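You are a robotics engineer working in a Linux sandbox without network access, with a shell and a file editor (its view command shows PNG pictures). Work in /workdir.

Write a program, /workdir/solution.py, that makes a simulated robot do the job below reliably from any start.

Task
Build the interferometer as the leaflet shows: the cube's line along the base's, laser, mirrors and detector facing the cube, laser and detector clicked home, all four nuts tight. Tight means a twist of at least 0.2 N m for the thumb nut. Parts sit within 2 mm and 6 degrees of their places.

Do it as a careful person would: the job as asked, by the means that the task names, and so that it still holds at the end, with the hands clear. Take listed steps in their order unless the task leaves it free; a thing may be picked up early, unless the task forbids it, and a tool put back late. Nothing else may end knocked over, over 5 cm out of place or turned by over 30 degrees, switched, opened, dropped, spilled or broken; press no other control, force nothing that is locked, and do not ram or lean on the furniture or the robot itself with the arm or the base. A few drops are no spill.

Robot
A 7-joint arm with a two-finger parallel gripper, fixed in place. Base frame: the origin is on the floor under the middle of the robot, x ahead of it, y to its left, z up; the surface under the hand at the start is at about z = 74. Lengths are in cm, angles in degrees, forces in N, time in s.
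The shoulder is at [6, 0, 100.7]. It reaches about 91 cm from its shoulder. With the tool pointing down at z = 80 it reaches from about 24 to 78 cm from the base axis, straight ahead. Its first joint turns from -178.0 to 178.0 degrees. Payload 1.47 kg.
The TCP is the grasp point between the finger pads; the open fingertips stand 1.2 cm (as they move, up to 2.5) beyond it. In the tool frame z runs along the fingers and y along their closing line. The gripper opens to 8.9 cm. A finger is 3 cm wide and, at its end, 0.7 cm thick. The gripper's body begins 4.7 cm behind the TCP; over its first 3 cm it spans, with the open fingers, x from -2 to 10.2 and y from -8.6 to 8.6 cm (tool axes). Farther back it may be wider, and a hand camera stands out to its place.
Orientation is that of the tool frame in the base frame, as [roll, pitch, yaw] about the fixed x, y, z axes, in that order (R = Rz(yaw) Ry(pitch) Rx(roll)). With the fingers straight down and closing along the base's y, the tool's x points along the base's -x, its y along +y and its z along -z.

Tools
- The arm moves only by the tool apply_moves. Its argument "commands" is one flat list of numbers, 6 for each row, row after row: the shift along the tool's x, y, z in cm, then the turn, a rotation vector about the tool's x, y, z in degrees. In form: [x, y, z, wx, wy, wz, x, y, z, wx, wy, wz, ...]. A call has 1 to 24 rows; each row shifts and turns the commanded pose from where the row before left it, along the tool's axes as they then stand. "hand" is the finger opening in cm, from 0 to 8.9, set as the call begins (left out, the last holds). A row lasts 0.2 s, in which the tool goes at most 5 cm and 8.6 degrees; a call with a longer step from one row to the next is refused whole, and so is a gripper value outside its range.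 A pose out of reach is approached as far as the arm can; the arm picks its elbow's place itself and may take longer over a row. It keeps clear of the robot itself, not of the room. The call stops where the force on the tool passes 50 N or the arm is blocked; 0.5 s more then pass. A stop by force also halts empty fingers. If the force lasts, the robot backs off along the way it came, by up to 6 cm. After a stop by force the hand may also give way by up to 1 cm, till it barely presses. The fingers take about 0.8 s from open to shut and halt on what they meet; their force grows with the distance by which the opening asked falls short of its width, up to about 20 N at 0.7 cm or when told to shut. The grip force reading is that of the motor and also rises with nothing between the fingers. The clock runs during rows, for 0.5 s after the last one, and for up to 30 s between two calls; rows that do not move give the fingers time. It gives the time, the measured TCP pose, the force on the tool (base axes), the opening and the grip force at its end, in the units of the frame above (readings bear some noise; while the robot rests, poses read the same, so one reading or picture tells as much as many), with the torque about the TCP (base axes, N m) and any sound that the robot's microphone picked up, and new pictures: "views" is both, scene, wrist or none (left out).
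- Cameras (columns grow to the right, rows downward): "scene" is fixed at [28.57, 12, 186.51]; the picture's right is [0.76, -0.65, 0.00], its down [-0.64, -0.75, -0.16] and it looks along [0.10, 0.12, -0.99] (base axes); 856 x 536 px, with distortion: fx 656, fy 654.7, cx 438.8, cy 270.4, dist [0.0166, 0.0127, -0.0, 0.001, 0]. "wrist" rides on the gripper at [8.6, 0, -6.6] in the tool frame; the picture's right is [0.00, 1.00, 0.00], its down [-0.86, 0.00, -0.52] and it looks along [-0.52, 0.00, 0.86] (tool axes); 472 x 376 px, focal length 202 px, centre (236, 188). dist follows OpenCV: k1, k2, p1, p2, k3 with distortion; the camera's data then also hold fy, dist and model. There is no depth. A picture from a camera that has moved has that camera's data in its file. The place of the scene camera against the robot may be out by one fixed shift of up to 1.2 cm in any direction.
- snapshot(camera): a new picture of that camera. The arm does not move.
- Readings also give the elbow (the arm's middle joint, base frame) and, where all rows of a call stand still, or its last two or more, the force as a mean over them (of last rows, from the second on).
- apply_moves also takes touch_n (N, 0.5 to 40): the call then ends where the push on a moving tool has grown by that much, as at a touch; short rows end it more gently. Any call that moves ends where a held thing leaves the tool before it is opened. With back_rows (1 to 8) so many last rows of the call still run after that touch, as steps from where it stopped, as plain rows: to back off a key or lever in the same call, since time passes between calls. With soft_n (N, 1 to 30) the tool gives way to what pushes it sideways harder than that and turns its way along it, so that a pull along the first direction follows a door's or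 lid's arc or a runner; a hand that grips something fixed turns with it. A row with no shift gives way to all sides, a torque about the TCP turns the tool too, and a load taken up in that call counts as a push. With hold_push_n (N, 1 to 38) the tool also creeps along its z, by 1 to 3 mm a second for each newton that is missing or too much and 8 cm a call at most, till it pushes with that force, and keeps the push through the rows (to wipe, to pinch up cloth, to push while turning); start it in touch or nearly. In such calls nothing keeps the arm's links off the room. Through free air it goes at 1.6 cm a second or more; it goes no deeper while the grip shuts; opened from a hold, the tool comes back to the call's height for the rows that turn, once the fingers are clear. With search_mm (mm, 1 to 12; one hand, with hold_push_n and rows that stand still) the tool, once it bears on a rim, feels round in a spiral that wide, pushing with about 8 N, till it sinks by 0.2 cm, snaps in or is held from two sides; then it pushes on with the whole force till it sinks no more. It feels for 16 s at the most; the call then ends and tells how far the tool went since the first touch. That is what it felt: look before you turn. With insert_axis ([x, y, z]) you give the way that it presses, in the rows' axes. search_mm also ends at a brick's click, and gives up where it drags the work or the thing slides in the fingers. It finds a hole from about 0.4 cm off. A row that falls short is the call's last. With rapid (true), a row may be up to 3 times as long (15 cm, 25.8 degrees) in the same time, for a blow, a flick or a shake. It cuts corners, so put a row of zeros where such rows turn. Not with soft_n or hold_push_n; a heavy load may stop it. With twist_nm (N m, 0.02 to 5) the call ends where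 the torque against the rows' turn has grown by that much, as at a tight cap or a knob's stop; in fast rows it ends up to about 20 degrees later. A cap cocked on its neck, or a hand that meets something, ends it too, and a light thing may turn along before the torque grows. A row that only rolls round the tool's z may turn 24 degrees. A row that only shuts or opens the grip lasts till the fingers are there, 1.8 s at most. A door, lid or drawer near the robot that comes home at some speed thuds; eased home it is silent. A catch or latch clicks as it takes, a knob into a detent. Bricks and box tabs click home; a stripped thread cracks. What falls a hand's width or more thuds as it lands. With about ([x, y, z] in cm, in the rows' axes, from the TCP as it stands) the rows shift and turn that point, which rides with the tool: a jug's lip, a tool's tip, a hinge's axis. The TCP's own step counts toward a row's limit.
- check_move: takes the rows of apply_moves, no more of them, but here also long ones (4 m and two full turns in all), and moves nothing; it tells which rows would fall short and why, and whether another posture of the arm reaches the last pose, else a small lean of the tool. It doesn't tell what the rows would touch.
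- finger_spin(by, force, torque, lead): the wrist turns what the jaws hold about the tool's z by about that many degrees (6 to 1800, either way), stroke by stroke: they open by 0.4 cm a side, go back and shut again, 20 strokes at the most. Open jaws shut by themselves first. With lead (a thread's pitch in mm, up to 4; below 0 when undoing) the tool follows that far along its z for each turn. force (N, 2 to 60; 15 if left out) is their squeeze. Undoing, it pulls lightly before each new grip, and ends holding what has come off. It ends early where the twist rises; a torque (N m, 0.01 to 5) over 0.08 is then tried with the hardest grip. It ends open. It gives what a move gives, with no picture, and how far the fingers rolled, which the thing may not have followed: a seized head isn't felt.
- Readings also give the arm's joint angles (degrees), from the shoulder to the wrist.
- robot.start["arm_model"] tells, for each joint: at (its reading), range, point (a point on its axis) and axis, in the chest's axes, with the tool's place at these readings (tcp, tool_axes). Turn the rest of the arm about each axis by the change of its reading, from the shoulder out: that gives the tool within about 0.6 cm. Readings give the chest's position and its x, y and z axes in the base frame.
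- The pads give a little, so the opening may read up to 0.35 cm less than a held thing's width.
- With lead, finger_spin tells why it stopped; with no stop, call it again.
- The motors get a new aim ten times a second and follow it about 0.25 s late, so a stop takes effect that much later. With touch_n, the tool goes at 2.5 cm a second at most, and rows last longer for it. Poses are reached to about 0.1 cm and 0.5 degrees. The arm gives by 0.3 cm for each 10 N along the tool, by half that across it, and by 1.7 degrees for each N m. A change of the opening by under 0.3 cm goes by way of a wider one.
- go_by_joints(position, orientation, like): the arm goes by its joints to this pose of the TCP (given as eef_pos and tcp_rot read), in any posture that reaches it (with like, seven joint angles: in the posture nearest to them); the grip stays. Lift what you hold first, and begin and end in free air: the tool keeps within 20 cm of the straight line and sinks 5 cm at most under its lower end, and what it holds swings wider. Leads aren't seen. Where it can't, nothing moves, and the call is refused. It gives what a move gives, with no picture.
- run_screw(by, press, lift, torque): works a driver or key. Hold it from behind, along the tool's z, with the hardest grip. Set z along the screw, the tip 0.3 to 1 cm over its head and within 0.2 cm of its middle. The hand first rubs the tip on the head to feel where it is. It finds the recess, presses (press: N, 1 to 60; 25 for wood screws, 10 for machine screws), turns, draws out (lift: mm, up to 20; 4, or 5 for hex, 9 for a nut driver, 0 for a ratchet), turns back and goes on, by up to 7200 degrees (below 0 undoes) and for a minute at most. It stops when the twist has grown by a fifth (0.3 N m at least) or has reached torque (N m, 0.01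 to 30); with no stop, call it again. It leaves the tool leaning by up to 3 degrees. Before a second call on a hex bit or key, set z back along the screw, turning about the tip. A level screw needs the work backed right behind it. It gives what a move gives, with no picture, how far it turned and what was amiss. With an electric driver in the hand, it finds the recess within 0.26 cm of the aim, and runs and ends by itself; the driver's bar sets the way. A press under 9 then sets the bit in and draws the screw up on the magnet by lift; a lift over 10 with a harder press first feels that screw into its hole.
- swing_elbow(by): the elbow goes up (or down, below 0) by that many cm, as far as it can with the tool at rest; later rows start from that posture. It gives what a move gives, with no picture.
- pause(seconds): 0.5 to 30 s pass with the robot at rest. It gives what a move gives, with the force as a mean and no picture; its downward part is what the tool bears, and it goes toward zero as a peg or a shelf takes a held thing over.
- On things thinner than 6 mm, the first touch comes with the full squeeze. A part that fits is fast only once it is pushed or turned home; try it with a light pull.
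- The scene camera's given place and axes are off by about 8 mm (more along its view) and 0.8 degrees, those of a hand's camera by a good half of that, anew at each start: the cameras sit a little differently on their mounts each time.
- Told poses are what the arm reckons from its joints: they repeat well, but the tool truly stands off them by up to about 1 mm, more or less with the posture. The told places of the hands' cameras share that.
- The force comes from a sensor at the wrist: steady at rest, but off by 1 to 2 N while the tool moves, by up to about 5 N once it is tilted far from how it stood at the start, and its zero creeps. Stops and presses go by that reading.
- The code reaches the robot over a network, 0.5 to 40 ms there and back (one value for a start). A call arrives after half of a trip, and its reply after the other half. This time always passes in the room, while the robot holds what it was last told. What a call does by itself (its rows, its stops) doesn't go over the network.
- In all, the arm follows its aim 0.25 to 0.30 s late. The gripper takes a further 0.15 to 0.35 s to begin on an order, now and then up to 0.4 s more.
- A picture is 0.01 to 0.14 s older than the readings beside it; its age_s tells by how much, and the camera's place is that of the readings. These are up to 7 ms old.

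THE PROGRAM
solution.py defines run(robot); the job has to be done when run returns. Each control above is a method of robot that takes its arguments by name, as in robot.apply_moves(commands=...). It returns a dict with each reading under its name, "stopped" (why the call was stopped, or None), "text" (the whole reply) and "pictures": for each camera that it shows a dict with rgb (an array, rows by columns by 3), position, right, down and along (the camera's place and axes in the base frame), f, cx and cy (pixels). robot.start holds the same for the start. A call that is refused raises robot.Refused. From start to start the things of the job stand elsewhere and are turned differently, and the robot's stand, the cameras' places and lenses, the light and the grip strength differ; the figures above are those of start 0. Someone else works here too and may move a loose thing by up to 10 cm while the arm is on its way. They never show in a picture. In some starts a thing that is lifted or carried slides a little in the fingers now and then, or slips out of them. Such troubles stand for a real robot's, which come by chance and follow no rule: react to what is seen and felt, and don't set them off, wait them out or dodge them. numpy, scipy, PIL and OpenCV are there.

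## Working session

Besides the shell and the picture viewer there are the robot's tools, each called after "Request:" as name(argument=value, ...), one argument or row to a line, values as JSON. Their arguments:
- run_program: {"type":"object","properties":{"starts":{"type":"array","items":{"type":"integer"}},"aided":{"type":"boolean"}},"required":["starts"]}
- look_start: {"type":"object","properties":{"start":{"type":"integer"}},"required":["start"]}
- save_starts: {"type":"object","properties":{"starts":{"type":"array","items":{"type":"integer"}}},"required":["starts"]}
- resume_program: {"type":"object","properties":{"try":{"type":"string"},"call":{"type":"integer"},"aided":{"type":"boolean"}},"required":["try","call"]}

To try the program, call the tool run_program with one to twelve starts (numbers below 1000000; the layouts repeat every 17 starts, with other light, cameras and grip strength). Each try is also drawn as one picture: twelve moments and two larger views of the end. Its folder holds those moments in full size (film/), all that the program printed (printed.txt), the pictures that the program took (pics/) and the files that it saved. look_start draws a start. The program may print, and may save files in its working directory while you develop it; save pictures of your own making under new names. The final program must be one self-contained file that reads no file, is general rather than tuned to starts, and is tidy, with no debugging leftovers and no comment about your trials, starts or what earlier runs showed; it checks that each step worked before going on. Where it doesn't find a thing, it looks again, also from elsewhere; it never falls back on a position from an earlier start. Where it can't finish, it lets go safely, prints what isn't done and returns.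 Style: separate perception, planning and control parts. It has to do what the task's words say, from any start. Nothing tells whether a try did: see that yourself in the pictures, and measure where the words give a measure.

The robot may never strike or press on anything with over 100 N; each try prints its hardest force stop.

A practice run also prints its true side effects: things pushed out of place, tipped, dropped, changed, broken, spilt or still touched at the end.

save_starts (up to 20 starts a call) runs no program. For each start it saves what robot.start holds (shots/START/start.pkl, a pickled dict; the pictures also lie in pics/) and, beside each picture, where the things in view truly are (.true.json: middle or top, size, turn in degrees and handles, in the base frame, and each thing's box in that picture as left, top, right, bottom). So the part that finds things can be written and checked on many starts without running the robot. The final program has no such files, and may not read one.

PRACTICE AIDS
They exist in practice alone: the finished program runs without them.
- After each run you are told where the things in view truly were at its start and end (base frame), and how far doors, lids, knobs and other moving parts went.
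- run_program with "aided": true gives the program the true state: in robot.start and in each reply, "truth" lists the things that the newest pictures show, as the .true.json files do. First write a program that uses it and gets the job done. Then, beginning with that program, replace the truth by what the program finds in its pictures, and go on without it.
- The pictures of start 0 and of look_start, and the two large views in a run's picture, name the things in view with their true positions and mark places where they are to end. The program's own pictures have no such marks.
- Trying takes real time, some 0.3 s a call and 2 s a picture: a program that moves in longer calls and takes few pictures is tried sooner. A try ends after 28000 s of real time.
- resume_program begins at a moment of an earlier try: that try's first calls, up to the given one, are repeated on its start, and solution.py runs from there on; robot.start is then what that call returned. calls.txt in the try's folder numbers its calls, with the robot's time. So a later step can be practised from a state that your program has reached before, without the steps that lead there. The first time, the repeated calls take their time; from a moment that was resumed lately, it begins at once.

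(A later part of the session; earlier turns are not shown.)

View /workdir/w/sheet0.png

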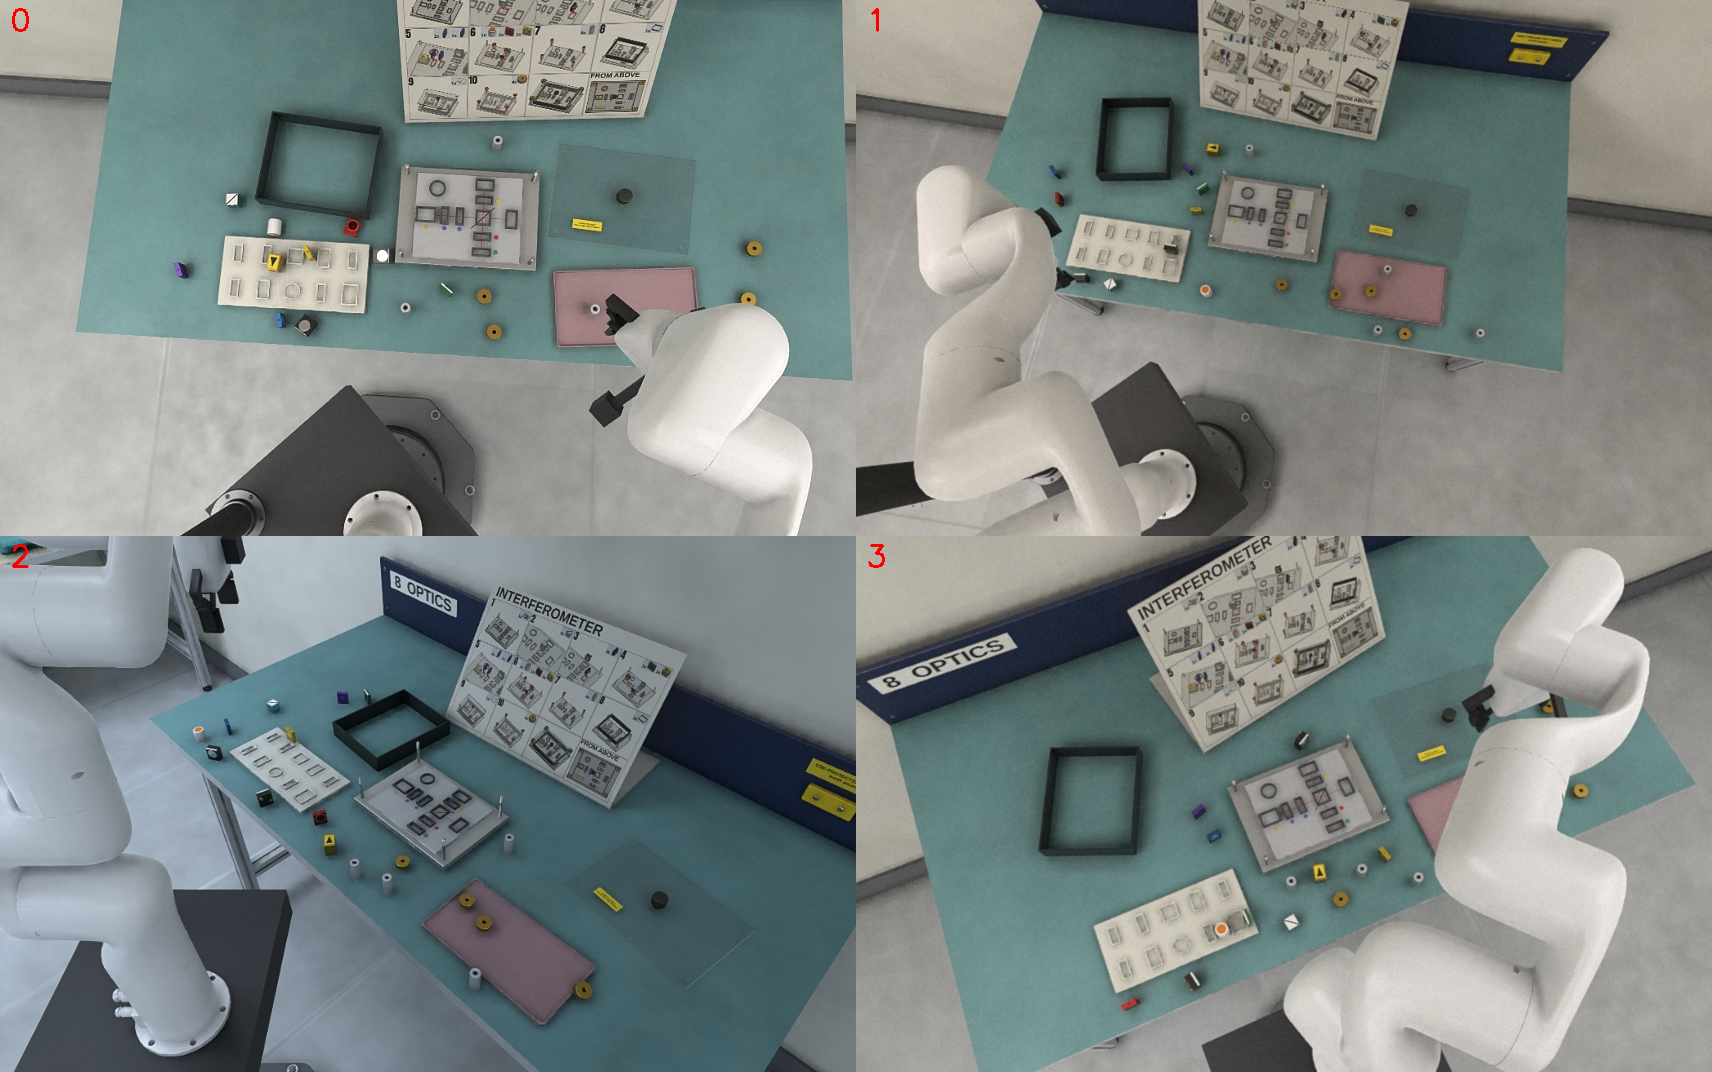

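View /workdir/w/sheet1.png

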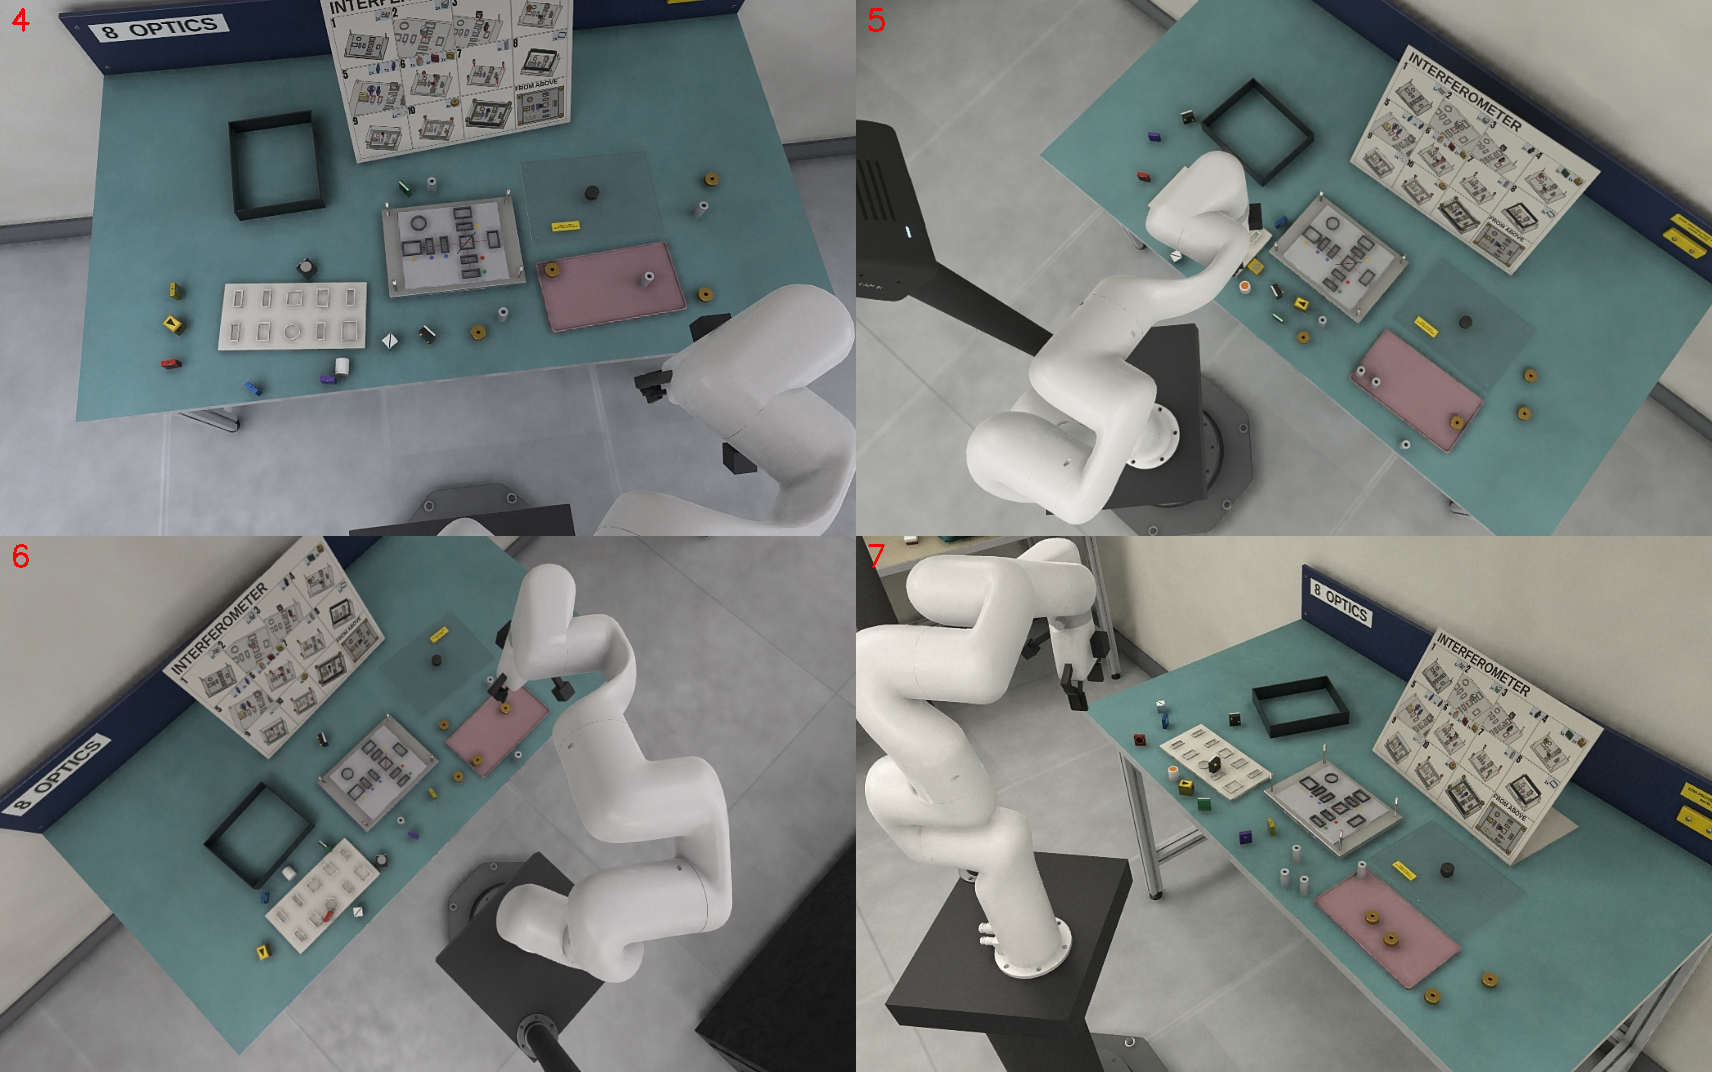

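View /workdir/w/sheet2.png

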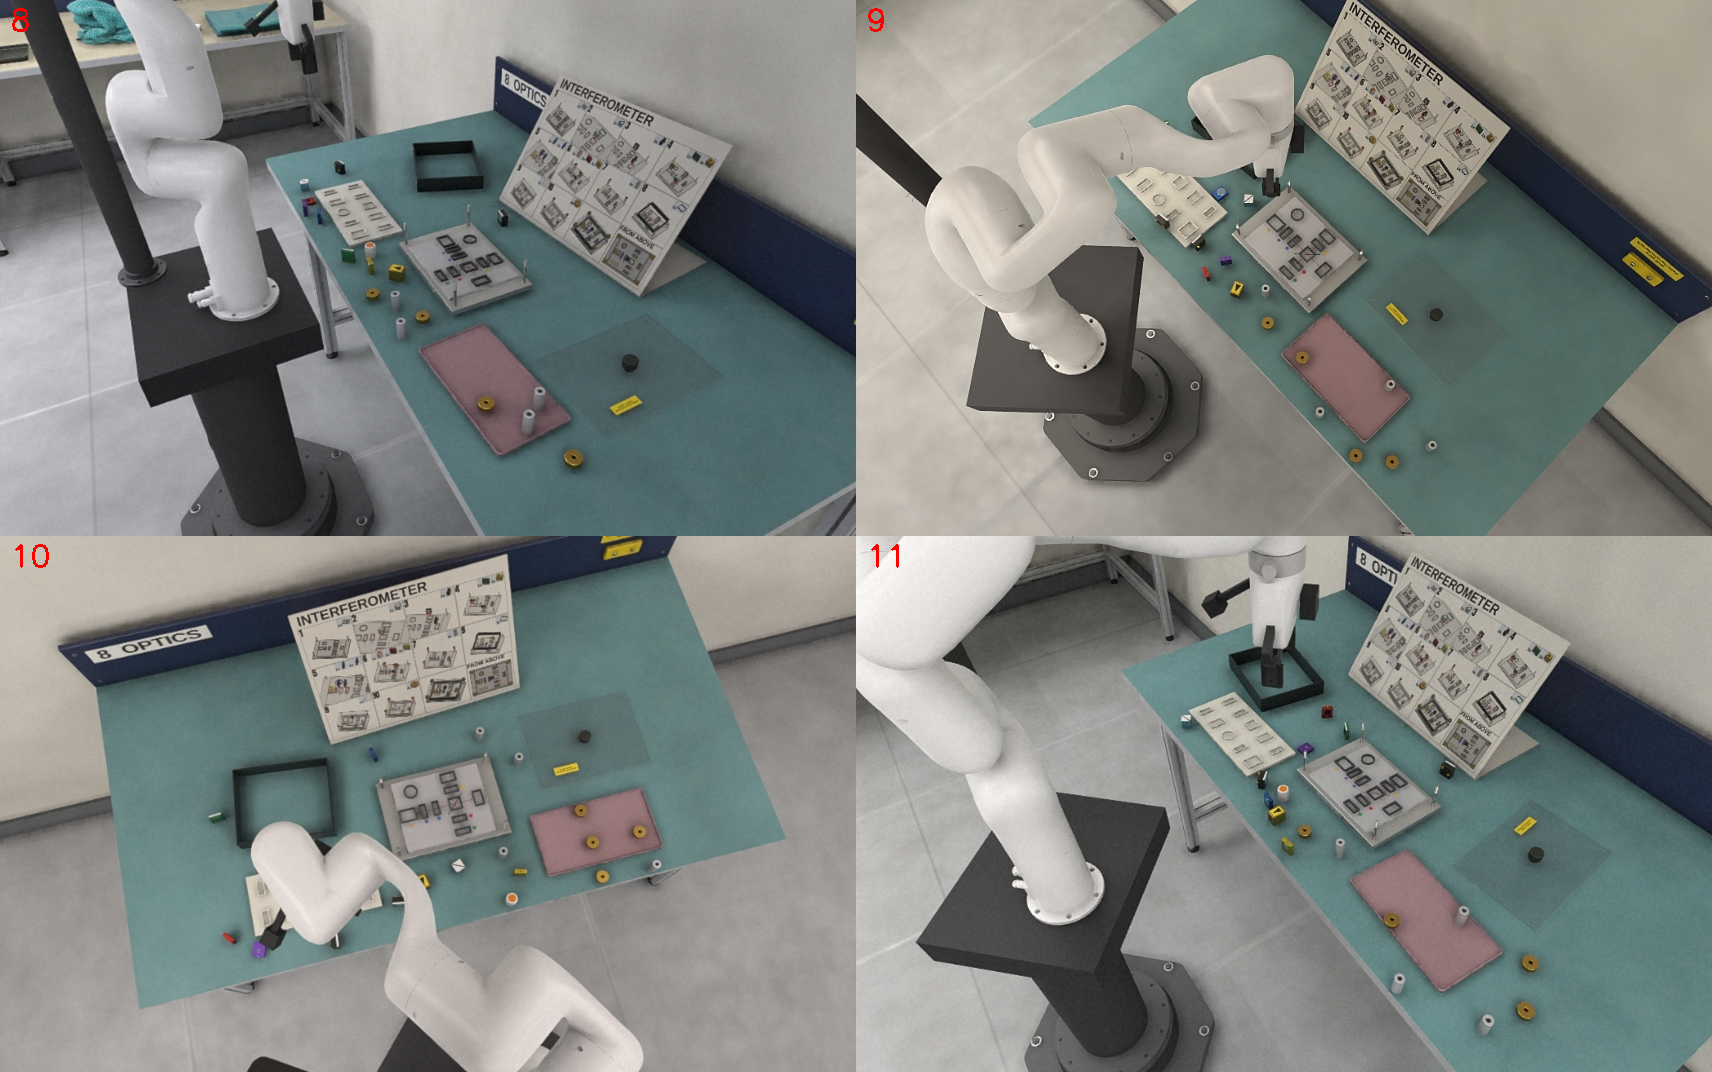

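View /workdir/w/sheet3.png

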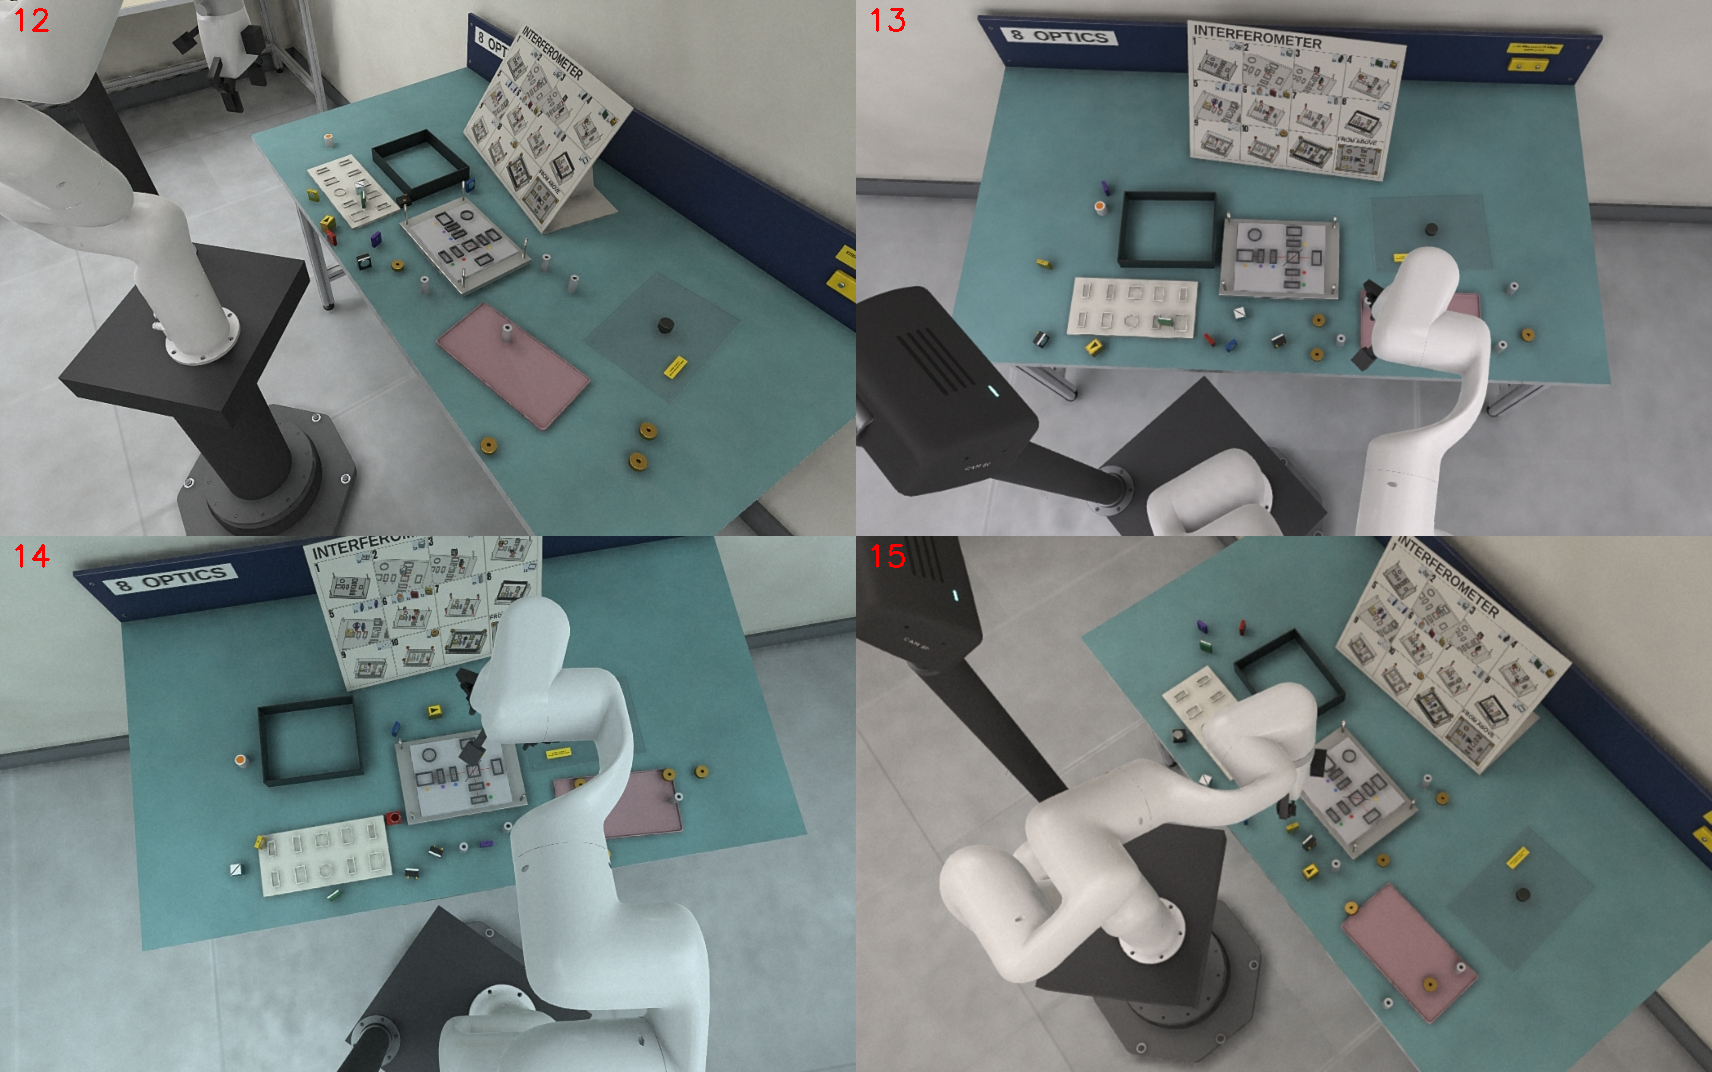

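```bash
cd /workdir
cat > w/geo.py <<'E'
import numpy as np, pickle, json, cv2
def ray(p,u,v):
    x=(u-p['cx'])/p['f']; y=(v-p['cy'])/p.get('fy',p['f'])
    if 'dist' in p:
        q=cv2.undistortPoints(np.array([[[x,y]]],float),np.eye(3),np.array(p['dist'],float))[0,0]; x,y=q
    return np.array(p['right'])*x+np.array(p['down'])*y+np.array(p['along'])
def onz(p,u,v,z):
    r=ray(p,u,v); o=np.array(p['position']); return o+r*(z-o[2])/r[2]
E
python3 - <<'E'
import sys; sys.path.insert(0,'/workdir/w')
from geo import *
d=pickle.load(open('/workdir/shots/0/start.pkl','rb')); p=d['pictures']['scene']
for n,uv,z in [('leafL',(405,123),74),('leafR',(644,117),74),('b1',(399,166),75),('b2',(539,171),75),('b3',(537,270),75),('b4',(396,263),75),('tab',(77,331),74),('tab',(852,380),74)]:
    print(n,onz(p,*uv,z).round(1))
d=pickle.load(open('/workdir/shots/13/start.pkl','rb')); p=d['pictures']['scene']
for n,uv,z in [('leafL',(1189-856,158),74),('leafR',(1384-856,181),74),('tab',(936-856,364),74),('tab',(1610-856,384),74),('tab',(1006-856,68),74)]:
    print(n,onz(p,*uv,z).round(1))
for z in (90,95,100,105): print(z,onz(p,1187-856,20,z).round(1),onz(p,1407-856,45,z).round(1))
E
```

```text
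leafL [53.1 50.  74. ]
leafR [86.4 22.8 74. ]
b1 [46.9 44.2 75. ]
b2 [65.1 27.5 75. ]
b3 [53.  14.5 75. ]
b4 [35.3 31.2 75. ]
tab [-13.4  57.7  74. ]
tab [ 80.6 -33.5  74. ]
leafL [42.4 61.  74. ]
leafR [69.9 27.8 74. ]
tab [-23.9  59.1  74. ]
tab [ 70.7 -33.5  74. ]
tab [ 26.4 107.7  74. ]
90 [59.1 78.3 90. ] [88.6 42.3 90. ]
95 [56.9 74.6 95. ] [85.3 40.1 95. ]
100 [ 54.8  70.9 100. ] [ 82.   37.9 100. ]
105 [ 52.6  67.3 105. ] [ 78.6  35.6 105. ]
```

```bash
cd /workdir; cat > w/lib0.py <<'E'
import numpy as np, pickle, math
from scipy.spatial.transform import Rotation as Rot
def rpy(a): return Rot.from_euler('xyz',a,degrees=True).as_matrix()
def unit(v): v=np.asarray(v,float); return v/np.linalg.norm(v)
def down(yaw,tilt=0):
    """tool down; camera looks toward heading yaw. tilt>0 leans fingers toward heading"""
    return Rot.from_euler('z',yaw,degrees=True).as_matrix()@Rot.from_euler('y',-tilt,degrees=True).as_matrix()@np.diag([-1.,1,-1])
class Arm:
    def __init__(s,robot):
        s.r=robot; s.take(robot.start); s.shots=[]
    def take(s,rep):
        s.rep=rep; s.p=np.array(rep['eef_pos'],float); s.R=rpy(rep['tcp_rot']); return rep
    def rows(s,p,R,step=4.5,turn=8.0,p0=None,R0=None):
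        p0=s.p if p0 is None else p0; R0=s.R if R0 is None else R0
        rv=Rot.from_matrix(R0.T@R).as_rotvec(degrees=True)
        n=max(1,int(math.ceil(max(np.linalg.norm(p-p0)/step,np.linalg.norm(rv)/turn))))
        out=[]; Rk=R0
        for k in range(n):
            out.append(list(Rk.T@(p-p0)/n)+list(rv/n)); Rk=Rk@Rot.from_rotvec(rv/n,degrees=True).as_matrix()
        return out
    def move(s,p,R=None,step=4.5,turn=8.0,**kw):
        p=np.array(p,float); R=s.R if R is None else R
        rows=s.rows(p,R,step,turn)
        while len(rows)>24:
            k2={k:v for k,v in kw.items() if k!='views'}
            s.take(s.r.apply_moves(commands=[float(x) for r in rows[:24] for x in r],**k2))
            if s.rep['stopped']: print('STOP',s.rep['stopped']); return s.rep
            rows=s.rows(p,R,step,turn)
        s.take(s.r.apply_moves(commands=[float(x) for r in rows for x in r],**kw))
        e=np.linalg.norm(s.p-p); a=np.degrees(Rot.from_matrix(s.R.T@R).magnitude())
        if s.rep['stopped'] or e>0.2 or a>1: print('move',p.round(1),'err',(s.p-p).round(2),round(a,1),s.rep['stopped'])
        return s.rep
    def snap(s,cam='wrist',tag=''):
        rep=s.r.snapshot(camera=cam); pic=dict(rep['pictures'][cam]); pic['tcp']=s.p.copy(); pic['R']=s.R.copy(); pic['tag']=tag; pic['truth']=rep.get('truth'); pic['width']=s.rep['width']
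        s.shots.append(pic); return pic
    def save(s): pickle.dump(s.shots,open('shots.pkl','wb'))
    def look(s,target,dist,R,tag=''):
        al=R@np.array([-0.518,0,0.856]); cam=np.array(target)-al*dist
        s.move(cam-R@np.array([8.6,0,-6.6]),R); s.take(s.r.pause(seconds=0.5)); return s.snap(tag=tag)
E
cat w/lib0.py > solution.py; cat >> solution.py <<'E'
def run(robot):
    a=Arm(robot)
    print(robot.start.keys())
    u=np.array([0.774,-0.632,0]); b=np.array([0.632,0.774,0]); z=np.array([0,0,1.]); up=b*0.52+z*0.854
    L=np.array([53.1,50,74.]); hd=math.degrees(math.atan2(b[1],b[0]))
    a.move([48,20,103],down(hd))
    print(a.rep['text'])
    R=down(hd,27)
    a.look(L+u*21.5+up*15,28,R)
    for row in (23,14.5,6):
        for col in (6,16.3,26.7,37):
            a.look(L+u*col+up*row,14.5,R if row>10 else down(hd,17),f'leaf')
    print(a.rep['text'])
    c=np.array([50.1,29.3,75])
    a.move([48,25,100],down(hd))
    a.move([48,25,100],down(hd,-31))
    a.look(c,20,down(hd,-31),'base')
    for du in(-5,5):
        for db in (-4,4):
            a.look(c+u*du+b*db,15.5,down(hd,-31),'base')
    for du in(-5,5):
        a.look(c+u*du,17,down(hd,10),'base')
    a.save()
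E
```

```text
(no output)
```

Request:
run_program(
  starts=[0],
  aided=true,
)

```text
start 0: the program ran to its end; ended at 50 s after 63 calls; force stops 0; side effects: none; picture: runs/003_start0/film.png
truly, at the start (base frame, cm): beam splitter cube middle [22.3, 58.4, 75.1], turned 139.0 degrees; aperture slide middle [8.1, 54.6, 75.4], turned 159.0 degrees; lens slide middle [15.3, 36.9, 75.4], turned -31.0 degrees; mirror mount middle [35.1, 34.1, 74.9], turned -10.0 degrees; mirror mount middle [17.9, 33.5, 74.9], turned -135.0 degrees; wave plate slide middle [26.2, 42.4, 76.2], turned -16.0 degrees; filter slide middle [34.6, 41.4, 74.4], turned -169.0 degrees; drying cartridge middle [24.6, 50.1, 75.1], turned -45.0 degrees; housing wall middle [37.5, 53.0, 75.8], turned -50.0 degrees; clear lid middle [73.0, 14.3, 75.3], turned -49.0 degrees; corner sleeve middle [32.3, 24.5, 75.8], turned -38.0 degrees; corner sleeve middle [63.1, 35.8, 75.8], turned 38.0 degrees; corner sleeve middle [55.4, 3.7, 76.2], turned -71.0 degrees; corner sleeve middle [69.7, -13.7, 75.8], turned -172.0 degrees; laser module middle [20.8, 44.9, 76.1], turned -142.0 degrees; detector module middle [39.5, 22.5, 75.4], turned -83.0 degrees
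truly, at the end (base frame, cm): beam splitter cube middle [22.3, 58.4, 75.1], turned 139.0 degrees; aperture slide middle [8.1, 54.6, 75.4], turned 159.0 degrees; lens slide middle [15.3, 36.9, 75.4], turned -31.0 degrees; mirror mount middle [35.1, 34.1, 74.9], turned -10.0 degrees; mirror mount middle [17.9, 33.5, 74.9], turned -135.0 degrees; wave plate slide middle [26.2, 42.4, 76.2], turned -16.0 degrees; filter slide middle [34.6, 41.4, 74.4], turned -169.0 degrees; drying cartridge middle [24.6, 50.1, 75.1], turned -45.0 degrees; housing wall middle [37.5, 53.0, 75.8], turned -50.0 degrees; clear lid middle [73.0, 14.3, 75.3], turned -49.0 degrees; corner sleeve middle [32.3, 24.5, 75.8], turned -38.0 degrees; corner sleeve middle [63.1, 35.8, 75.8], turned 38.0 degrees; corner sleeve middle [55.4, 3.7, 76.2], turned -71.0 degrees; corner sleeve middle [69.7, -13.7, 75.8], turned -172.0 degrees; laser module middle [20.8, 44.9, 76.1], turned -142.0 degrees; detector module middle [39.5, 22.5, 75.4], turned -83.0 degrees
dict_keys(['stopped', 'text', 't', 'eef_pos', 'tcp_rot', 'ft_force', 'wrist_torque', 'width', 'finger_force', 'joint angles', 'elbow', 'chest position', 'chest axes', 'truth', 'pictures', 'arm_model'])
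t: 2.0
eef_pos: [48.02, 19.94, 103.02]
tcp_rot: [-179.9, -0.2, -129.5]
ft_force: [0.2, 0.0, -0.1]
wrist_torque: [0.0, 0.02, 0.0]
width: 8.88
finger_force: 0.1
joint angles: [126.9, -47.1, -73.4, 106.0, -44.7, 91.0, -170.7]
elbow: [22.3, -13.32, 121.69]
joints allow a turn about the tool's z of: [360.0, -10.0]
chest position: [0.0, -0.01, 100.69]
chest axes: [[1.0, 0.0001, 0.0], [-0.0001, 1.0, 0.0], [0.0, 0.0, 1.0]]
move [66.4 32.3 99.6] err [-0.1   0.2  -0.01] 0.6 None
move [64.2 54.2 99.3] err [ 1.03 -9.42  0.18] 0.3 None
move [72.2 47.7 99.3] err [-6.98 -2.87  0.15] 0.2 None
move [80.3 41.1 99.3] err [-14.83   3.5    0.15] 0.3 None
move [88.2 34.6 99.3] err [-22.35   9.78   0.13] 0.8 None
move [61.5 50.8 92.1] err [ 4.15 -6.01  6.95] 0.8 None
move [69.4 44.2 92.1] err [-3.34  0.34  6.1 ] 0.8 None
move [77.5 37.7 92.1] err [-9.8   5.8   5.24] 0.8 None
move [85.4 31.2 92.1] err [-16.31  11.3    4.87] 1.0 None
move [59.3 48.1 85. ] err [ 6.85 -4.13  8.22] 7.4 None
move [67.3 41.6 85. ] err [-0.83  1.82  6.64] 6.0 None
move [75.3 35.  85. ] err [-7.46  6.94  5.51] 5.2 None
move [83.3 28.5 85. ] err [-14.45  12.54   5.16] 4.7 None
t: 29.9
eef_pos: [68.81, 41.08, 90.17]
tcp_rot: [179.8, 21.7, -129.9]
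ft_force: [-0.4, -0.5, 0.4]
mean force: [-0.38, -0.53, 0.52]
wrist_torque: [0.05, -0.05, 0.0]
width: 8.88
finger_force: 0.1
joint angles: [175.4, -79.3, -90.1, 62.7, -83.5, 73.3, -171.3]
elbow: [35.11, 2.91, 106.11]
chest position: [0.0, -0.01, 100.69]
chest axes: [[1.0, 0.0, 0.0], [0.0, 1.0, 0.0], [0.0, 0.0, 1.0]]
move [52.6 32.3 84.9] err [-4.34 -7.08 14.41] 0.1 None
move [46.2 32.4 80.4] err [ 1.35 -4.43 11.37] 0.8 None
move [51.2 38.6 80.4] err [ -3.69 -10.59  11.23] 0.7 None
move [53.9 26.1 80.4] err [-4.17  1.14  7.47] 0.6 None
move [59.  32.3 80.4] err [-9.17 -5.03  7.43] 0.7 None
```

```bash
cd /workdir; ls runs/003_start0 runs/003_start0/pics | head -30; head -12 runs/003_start0/calls.txt; cat > w/mont.py <<'E'
import sys,pickle,numpy as np,cv2
def montage(ims,cols,path,scale=1,labels=None):
    ims=[cv2.resize(i,None,fx=scale,fy=scale,interpolation=cv2.INTER_CUBIC) if scale!=1 else i.copy() for i in ims]
    h=max(i.shape[0] for i in ims); w=max(i.shape[1] for i in ims)
    rows=(len(ims)+cols-1)//cols
    o=np.zeros((rows*h,cols*w,3),np.uint8)
    for k,i in enumerate(ims):
        i=np.ascontiguousarray(i[:,:,::-1])
        if labels is not None: cv2.putText(i,str(labels[k]),(3,14),0,0.5,(0,0,255),1)
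        o[k//cols*h:k//cols*h+i.shape[0],k%cols*w:k%cols*w+i.shape[1]]=i
    cv2.imwrite(path,o)
if __name__=='__main__':
    S=pickle.load(open(sys.argv[1]+'/shots.pkl','rb'))
    idx=eval(sys.argv[2]); cols=int(sys.argv[3]); sc=float(sys.argv[4]) if len(sys.argv)>4 else 1
    montage([S[i]['rgb'] for i in idx],cols,'/workdir/w/m.png',sc,list(idx))
E
python3 w/mont.py runs/003_start0 "[0,1,5,9,13,14]" 3; python3 -c "
import pickle
S=pickle.load(open('runs/003_start0/shots.pkl','rb'))
print([t['name'] for t in S[13]['truth']] if isinstance(S[13]['truth'],list) else S[13]['truth'])"
```

```text
runs/003_start0:
calls.txt
film
film.png
pics
printed.txt
shots.pkl
solution.py

runs/003_start0/pics:
000_scene.json
000_scene.png
000_wrist.json
000_wrist.png
004_wrist.json
004_wrist.png
008_wrist.json
008_wrist.png
011_wrist.json
011_wrist.png
015_wrist.json
015_wrist.png
018_wrist.json
018_wrist.png
021_wrist.json
021_wrist.png
025_wrist.json
025_wrist.png
028_wrist.json
028_wrist.png
1 2.0 s apply_moves
2 3.5 s apply_moves
3 4.6 s pause
4 4.6 s snapshot
5 6.8 s apply_moves
6 7.8 s pause
7 7.8 s snapshot
8 9.4 s apply_moves
9 10.4 s pause
10 10.4 s snapshot
11 11.2 s apply_moves
12 12.2 s pause
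['beam splitter cube', 'aperture slide', 'lens slide', 'mirror mount', 'mirror mount', 'wave plate slide', 'filter slide', 'drying cartridge', 'housing wall', 'clear lid', 'corner sleeve', 'corner sleeve', 'corner sleeve', 'corner sleeve', 'laser module', 'detector module']
```

View /workdir/w/m.png

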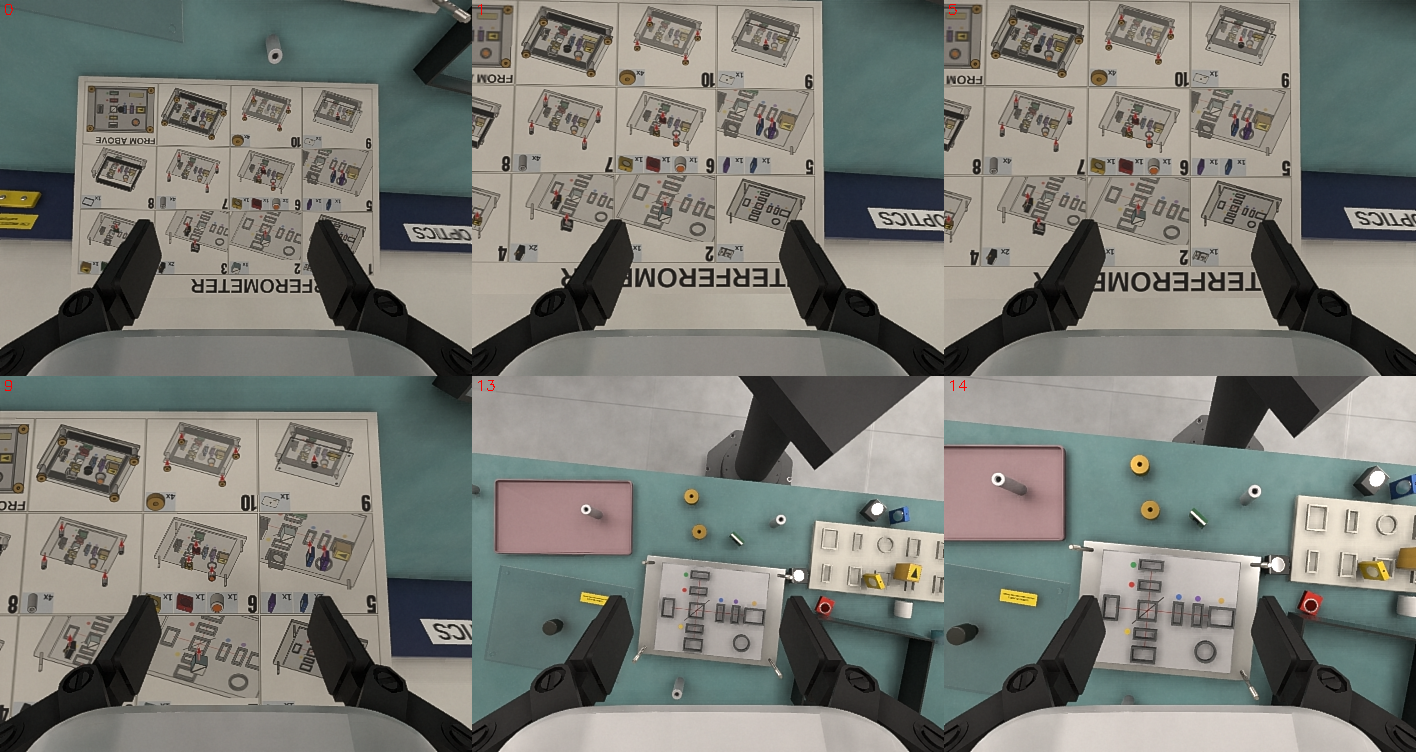

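```bash
cd /workdir; cat > w/kin0.py <<'E'
import numpy as np, pickle
from scipy.spatial.transform import Rotation as Rot
np.set_printoptions(precision=3,suppress=True)
for s in (0,1,7):
    m=pickle.load(open(f'shots/{s}/start.pkl','rb'))['arm_model']
    P=np.array(m['point'],float);A=np.array(m['axis'],float);t=np.array(m['tcp']);T=np.array(m['tool_axes']).T
    for j in range(7):
        R=Rot.from_rotvec(-A[j]/np.linalg.norm(A[j])*m['at'][j],degrees=True).as_matrix()
        for k in range(j+1,7): P[k]=P[j]+R@(P[k]-P[j]);A[k]=R@A[k]
        t=P[j]+R@(t-P[j]);T=R@T
    print(np.hstack([P,A]),t,'\n',T,m['range'])
E
python3 w/kin0.py
```

```text
[[ 6.     0.     0.     0.     0.     1.   ]
 [ 6.     0.     0.     0.     1.     0.   ]
 [ 6.002  0.004 29.302  0.    -0.     1.   ]
 [11.26  -0.    29.303  0.     1.    -0.   ]
 [ 3.51  -0.001 63.551 -0.     0.     1.   ]
 [ 3.51  -0.001 63.551  0.     1.    -0.   ]
 [-4.086  0.004 73.246 -0.     0.     1.   ]] [-4.086 -0.001 88.226] 
 [[-1. -0. -0.]
 [ 0. -1.  0.]
 [-0.  0.  1.]] [[-175.0, 175.0], [-116.0, 118.0], [-175.0, 175.0], [-3.0, 181.0], [-175.0, 175.0], [-95.0, 178.0], [-175.0, 175.0]]
[[ 6.     0.     0.     0.     0.     1.   ]
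 [ 6.     0.     0.    -0.     1.     0.   ]
 [ 6.001 -0.    29.301  0.    -0.     1.   ]
 [11.249  0.001 29.296  0.     1.     0.   ]
 [ 3.492 -0.002 63.552  0.    -0.     1.   ]
 [ 3.492 -0.002 63.552  0.     1.     0.   ]
 [-4.103  0.    73.257  0.    -0.     1.   ]] [-4.101  0.001 88.237] 
 [[-1. -0.  0.]
 [ 0. -1. -0.]
 [ 0. -0.  1.]] [[-175.0, 175.0], [-116.0, 118.0], [-175.0, 175.0], [-3.0, 181.0], [-175.0, 175.0], [-95.0, 178.0], [-175.0, 175.0]]
[[ 6.     0.     0.     0.     0.     1.   ]
 [ 6.     0.     0.     0.     1.     0.   ]
 [ 6.007  0.003 29.301  0.     0.     1.   ]
 [11.256  0.002 29.303  0.     1.     0.   ]
 [ 3.508 -0.004 63.554  0.     0.     1.   ]
 [ 3.508 -0.004 63.554  0.     1.     0.   ]
 [-4.09   0.002 73.256 -0.    -0.     1.   ]] [-4.091  0.008 88.236] 
 [[-1. -0. -0.]
 [ 0. -1. -0.]
 [-0. -0.  1.]] [[-175.0, 175.0], [-116.0, 118.0], [-175.0, 175.0], [-3.0, 181.0], [-175.0, 175.0], [-95.0, 178.0], [-175.0, 175.0]]
```

```bash
cd /workdir; cat >> w/lib0.py <<'E'

PT=np.array([[6,0,0],[6,0,0],[6,0,29.3],[11.25,0,29.3],[3.5,0,63.55],[3.5,0,63.55],[-4.1,0,73.25],[-4.1,0,88.23]])+[0,0,100.7]
AX=[2,1,2,1,2,1,2]
LO=np.array([-175,-116,-175,-3,-175,-95,-175.]);HI=np.array([175,118,175,181,175,178,175.])
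def fk(q):
    R=np.eye(3);p=PT[0].copy();P=[];A=[]
    for j in range(7):
        P.append(p);A.append(R[:,AX[j]]); c,s=math.cos(math.radians(q[j])),math.sin(math.radians(q[j]))
        R=R@(np.array([[c,-s,0],[s,c,0],[0,0,1]]) if AX[j]==2 else np.array([[c,0,s],[0,1,0],[-s,0,c]]))
        p=p+R@(PT[j+1]-PT[j])
    return p,R@np.diag([-1.,-1,1]),np.array(P),np.array(A)
def ik(p,R,q0=None):
    az=math.degrees(math.atan2(p[1],p[0]-6))
    best=None
    for q in ([q0] if q0 is not None else [[az,20,0,90,0,70,j7] for j7 in (0,120,-120)]):
        q=np.array(q,float)
        for it in range(80):
            t,T,P,A=fk(q); e=np.r_[p-t,30*Rot.from_matrix(R@T.T).as_rotvec()]
            if np.linalg.norm(e)<0.01: break
            J=np.vstack([np.cross(A,t-P).T,30*A.T]); W=np.array([1,1,.3,1,1,1,1.])
            Jw=J*W; d=np.degrees(W*(Jw.T@np.linalg.solve(Jw@Jw.T+1.0*np.eye(6),e))); d*=min(1,20/np.abs(d).max())
            q=np.clip(q+d,LO+3,HI-3)
        c=np.linalg.norm(e)*1000+abs(q[2])+0.3*abs(q[4])
        if best is None or c<best[0]: best=(c,q,np.linalg.norm(e))
    return best[1] if best[2]<0.05 else None
def jgo(a,p,R):
    q=ik(np.array(p,float),R)
    if q is None: print('no ik',p); return False
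    try: a.take(a.r.go_by_joints(position=[float(x) for x in p],orientation=[float(x) for x in Rot.from_matrix(R).as_euler('xyz',degrees=True)],like=[float(x) for x in q]))
    except a.r.Refused as e: print('refused',e); return False
    print('jgo',q.round(0),a.rep['joint angles'],(a.p-p).round(2),a.rep['t']); return True
E
cat w/lib0.py > solution.py; cat >> solution.py <<'E'
def run(robot):
    a=Arm(robot)
    print(fk(robot.start['joint angles'])[:2])
    u=np.array([0.774,-0.632,0]); b=np.array([0.632,0.774,0]); z=np.array([0,0,1.]); up=b*0.52+z*0.854
    L=np.array([53.1,50,74.]); hd=math.degrees(math.atan2(b[1],b[0]))
    R=down(hd+180,-80)
    jgo(a,[60,30,103],R)
    for row in (23,14.5,6):
        for col in (6,16.3,26.7,37):
            a.look(L+u*col+up*row,13.5,down(hd+180,-80 if row>10 else -66),f'leaf')
    print(a.rep['text'])
    c=np.array([50.1,29.3,75])
    a.move([60,30,103])
    R=down(hd+180,-31)
    jgo(a,[48,28,95],R)
    a.look(c,20,R,'base')
    for du in(-5,5):
        for db in (-4,4):
            a.look(c+u*du+b*db,15.5,R,'base')
    for du in(-5,5):
        a.look(c+u*du,17,down(hd+180,10),'base')
    print(a.rep['text'])
    a.save()
E
```

```text
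(no output)
```

Request:
run_program(
  starts=[0],
)

```text
start 0: the program ran to its end; ended at 61 s after 60 calls; force stops 1, the hardest at 50 N; side effects: none; picture: runs/004_start0/film.png
truly, at the start (base frame, cm): beam splitter cube middle [22.3, 58.4, 75.1], turned 139.0 degrees; aperture slide middle [8.1, 54.6, 75.4], turned 159.0 degrees; lens slide middle [15.3, 36.9, 75.4], turned -31.0 degrees; mirror mount middle [35.1, 34.1, 74.9], turned -10.0 degrees; mirror mount middle [17.9, 33.5, 74.9], turned -135.0 degrees; wave plate slide middle [26.2, 42.4, 76.2], turned -16.0 degrees; filter slide middle [34.6, 41.4, 74.4], turned -169.0 degrees; drying cartridge middle [24.6, 50.1, 75.1], turned -45.0 degrees; housing wall middle [37.5, 53.0, 75.8], turned -50.0 degrees; clear lid middle [73.0, 14.3, 75.3], turned -49.0 degrees; corner sleeve middle [32.3, 24.5, 75.8], turned -38.0 degrees; corner sleeve middle [63.1, 35.8, 75.8], turned 38.0 degrees; corner sleeve middle [55.4, 3.7, 76.2], turned -71.0 degrees; corner sleeve middle [69.7, -13.7, 75.8], turned -172.0 degrees; laser module middle [20.8, 44.9, 76.1], turned -142.0 degrees; detector module middle [39.5, 22.5, 75.4], turned -83.0 degrees
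truly, at the end (base frame, cm): beam splitter cube middle [22.3, 58.4, 75.1], turned 139.0 degrees; aperture slide middle [8.1, 54.6, 75.4], turned 159.0 degrees; lens slide middle [15.3, 36.9, 75.4], turned -31.0 degrees; mirror mount middle [35.1, 34.1, 74.9], turned -10.0 degrees; mirror mount middle [17.9, 33.5, 74.9], turned -135.0 degrees; wave plate slide middle [26.2, 42.4, 76.2], turned -16.0 degrees; filter slide middle [34.6, 41.4, 74.4], turned -169.0 degrees; drying cartridge middle [24.6, 50.1, 75.1], turned -45.0 degrees; housing wall middle [37.5, 53.0, 75.8], turned -50.0 degrees; clear lid middle [79.4, 5.1, 75.3], turned -63.0 degrees; corner sleeve middle [55.4, 3.7, 76.2], turned -71.0 degrees; corner sleeve middle [69.7, -13.7, 75.8], turned -172.0 degrees; laser module middle [20.8, 44.9, 76.1], turned -142.0 degrees; detector module middle [39.5, 22.5, 75.4], turned -83.0 degrees; thumb nut middle [43.6, 17.4, 74.7], turned 111.0 degrees; thumb nut middle [40.8, 11.8, 74.7], turned 1.0 degrees
(array([ 49.91004465,  -2.2063906 , 103.3391704 ]), array([[-9.99998984e-01, -4.87433930e-04, -1.33966936e-03],
       [-4.84327869e-04,  9.99997196e-01, -2.31787556e-03],
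       [ 1.34079541e-03, -2.31722436e-03, -9.99996416e-01]]))
jgo [  21.    5.    1.  125.  132.   39. -145.] [21.0, 4.7, 1.5, 125.3, 132.5, 38.9, -145.1] [ 0.02  0.02 -0.02] 4.0
move [62.  51.5 92.9] err [ 0.07 -0.17  0.2 ] 0.1 None
move [70.  45.  92.9] err [-0.16  0.26 -0.09] 0.1 None
move [59.2 48.  85.7] err [ 0.13 -0.1   0.18] 0.4 None
move [56.4 44.6 79.7] err [ 0.23 -0.15  0.05] 0.3 None
move [64.4 38.1 79.7] err [-0.25  0.21  0.1 ] 0.5 None
move [72.5 31.5 79.7] err [-3.99  3.68 -0.11] 0.9 stopped in row 3: the force on the tool passed its limit at 50 N (the readings are from after the stop); the commanded pose is now the measured one
move [80.4 25.  79.7] err [-0.7   1.31 -0.2 ] 2.1 None
t: 39.0
eef_pos: [79.73, 26.29, 79.48]
tcp_rot: [-178.4, -65.9, 47.3]
ft_force: [-13.1, 10.5, 2.8]
mean force: [-13.04, 10.44, 2.73]
wrist_torque: [-0.28, 0.08, -1.7]
width: 8.88
finger_force: 0.0
joint angles: [26.1, 59.1, -18.0, 76.5, 121.1, 42.6, -126.4]
elbow: [31.58, 10.69, 111.51]
chest position: [-0.03, 0.01, 100.69]
chest axes: [[1.0, 0.0, 0.0003], [0.0, 1.0, -0.0002], [-0.0003, 0.0002, 1.0]]
stops so far: 1, the hardest at 50 N
move [ 60.  30. 103.] err [ 0.5  -1.95  0.  ] 2.1 None
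jgo [ 33.  -7.  -0. 139.  27.  20. -41.] [38.1, -7.2, -5.2, 139.4, 26.5, 19.9, -40.9] [-0.01 -0.03 -0.06] 44.1
t: 61.0
eef_pos: [54.89, 27.44, 82.84]
tcp_rot: [-180.0, 10.1, 50.8]
ft_force: [0.2, 0.5, -0.2]
mean force: [0.22, 0.48, -0.36]
wrist_torque: [-0.07, 0.02, 0.0]
width: 8.88
finger_force: 0.1
joint angles: [51.8, 36.0, -26.5, 92.9, 12.8, 64.2, -28.8]
elbow: [20.79, 15.11, 121.59]
chest position: [0.0, -0.01, 100.69]
chest axes: [[1.0, 0.0, 0.0], [0.0, 1.0, 0.0], [0.0, 0.0, 1.0]]
stops so far: 1, the hardest at 50 N
```

```bash
cd /workdir; cat > w/leaf.py <<'E'
import sys; sys.path.insert(0,'w')
from mont import *
S=pickle.load(open('runs/004_start0/shots.pkl','rb'))
u=np.array([0.774,-0.632,0]); b=np.array([0.632,0.774,0]); z=np.array([0,0,1.]); up=b*0.52+z*0.854
L=np.array([53.1,50,74.])
def proj(p,X):
    d=X-p['position']; w=d@p['along']; return (p['cx']+p['f']*(d@p['right'])/w).astype('f4'),(p['cy']+p['f']*(d@p['down'])/w).astype('f4')
ims=[]
k=0
for row in (23,14.5,6):
    for col in (6,16.3,26.7,37):
        a,c=np.meshgrid(np.arange(-6,6,1/36),np.arange(5.5,-4.5,-1/36))
        X=L+u*(col+a[...,None])+up*(row+c[...,None])
        ims.append(cv2.remap(S[k]['rgb'],*proj(S[k],X),cv2.INTER_LANCZOS4)); k+=1
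montage(ims,4,'w/m.png')
E
python3 w/leaf.py
```

```text
(no output)
```

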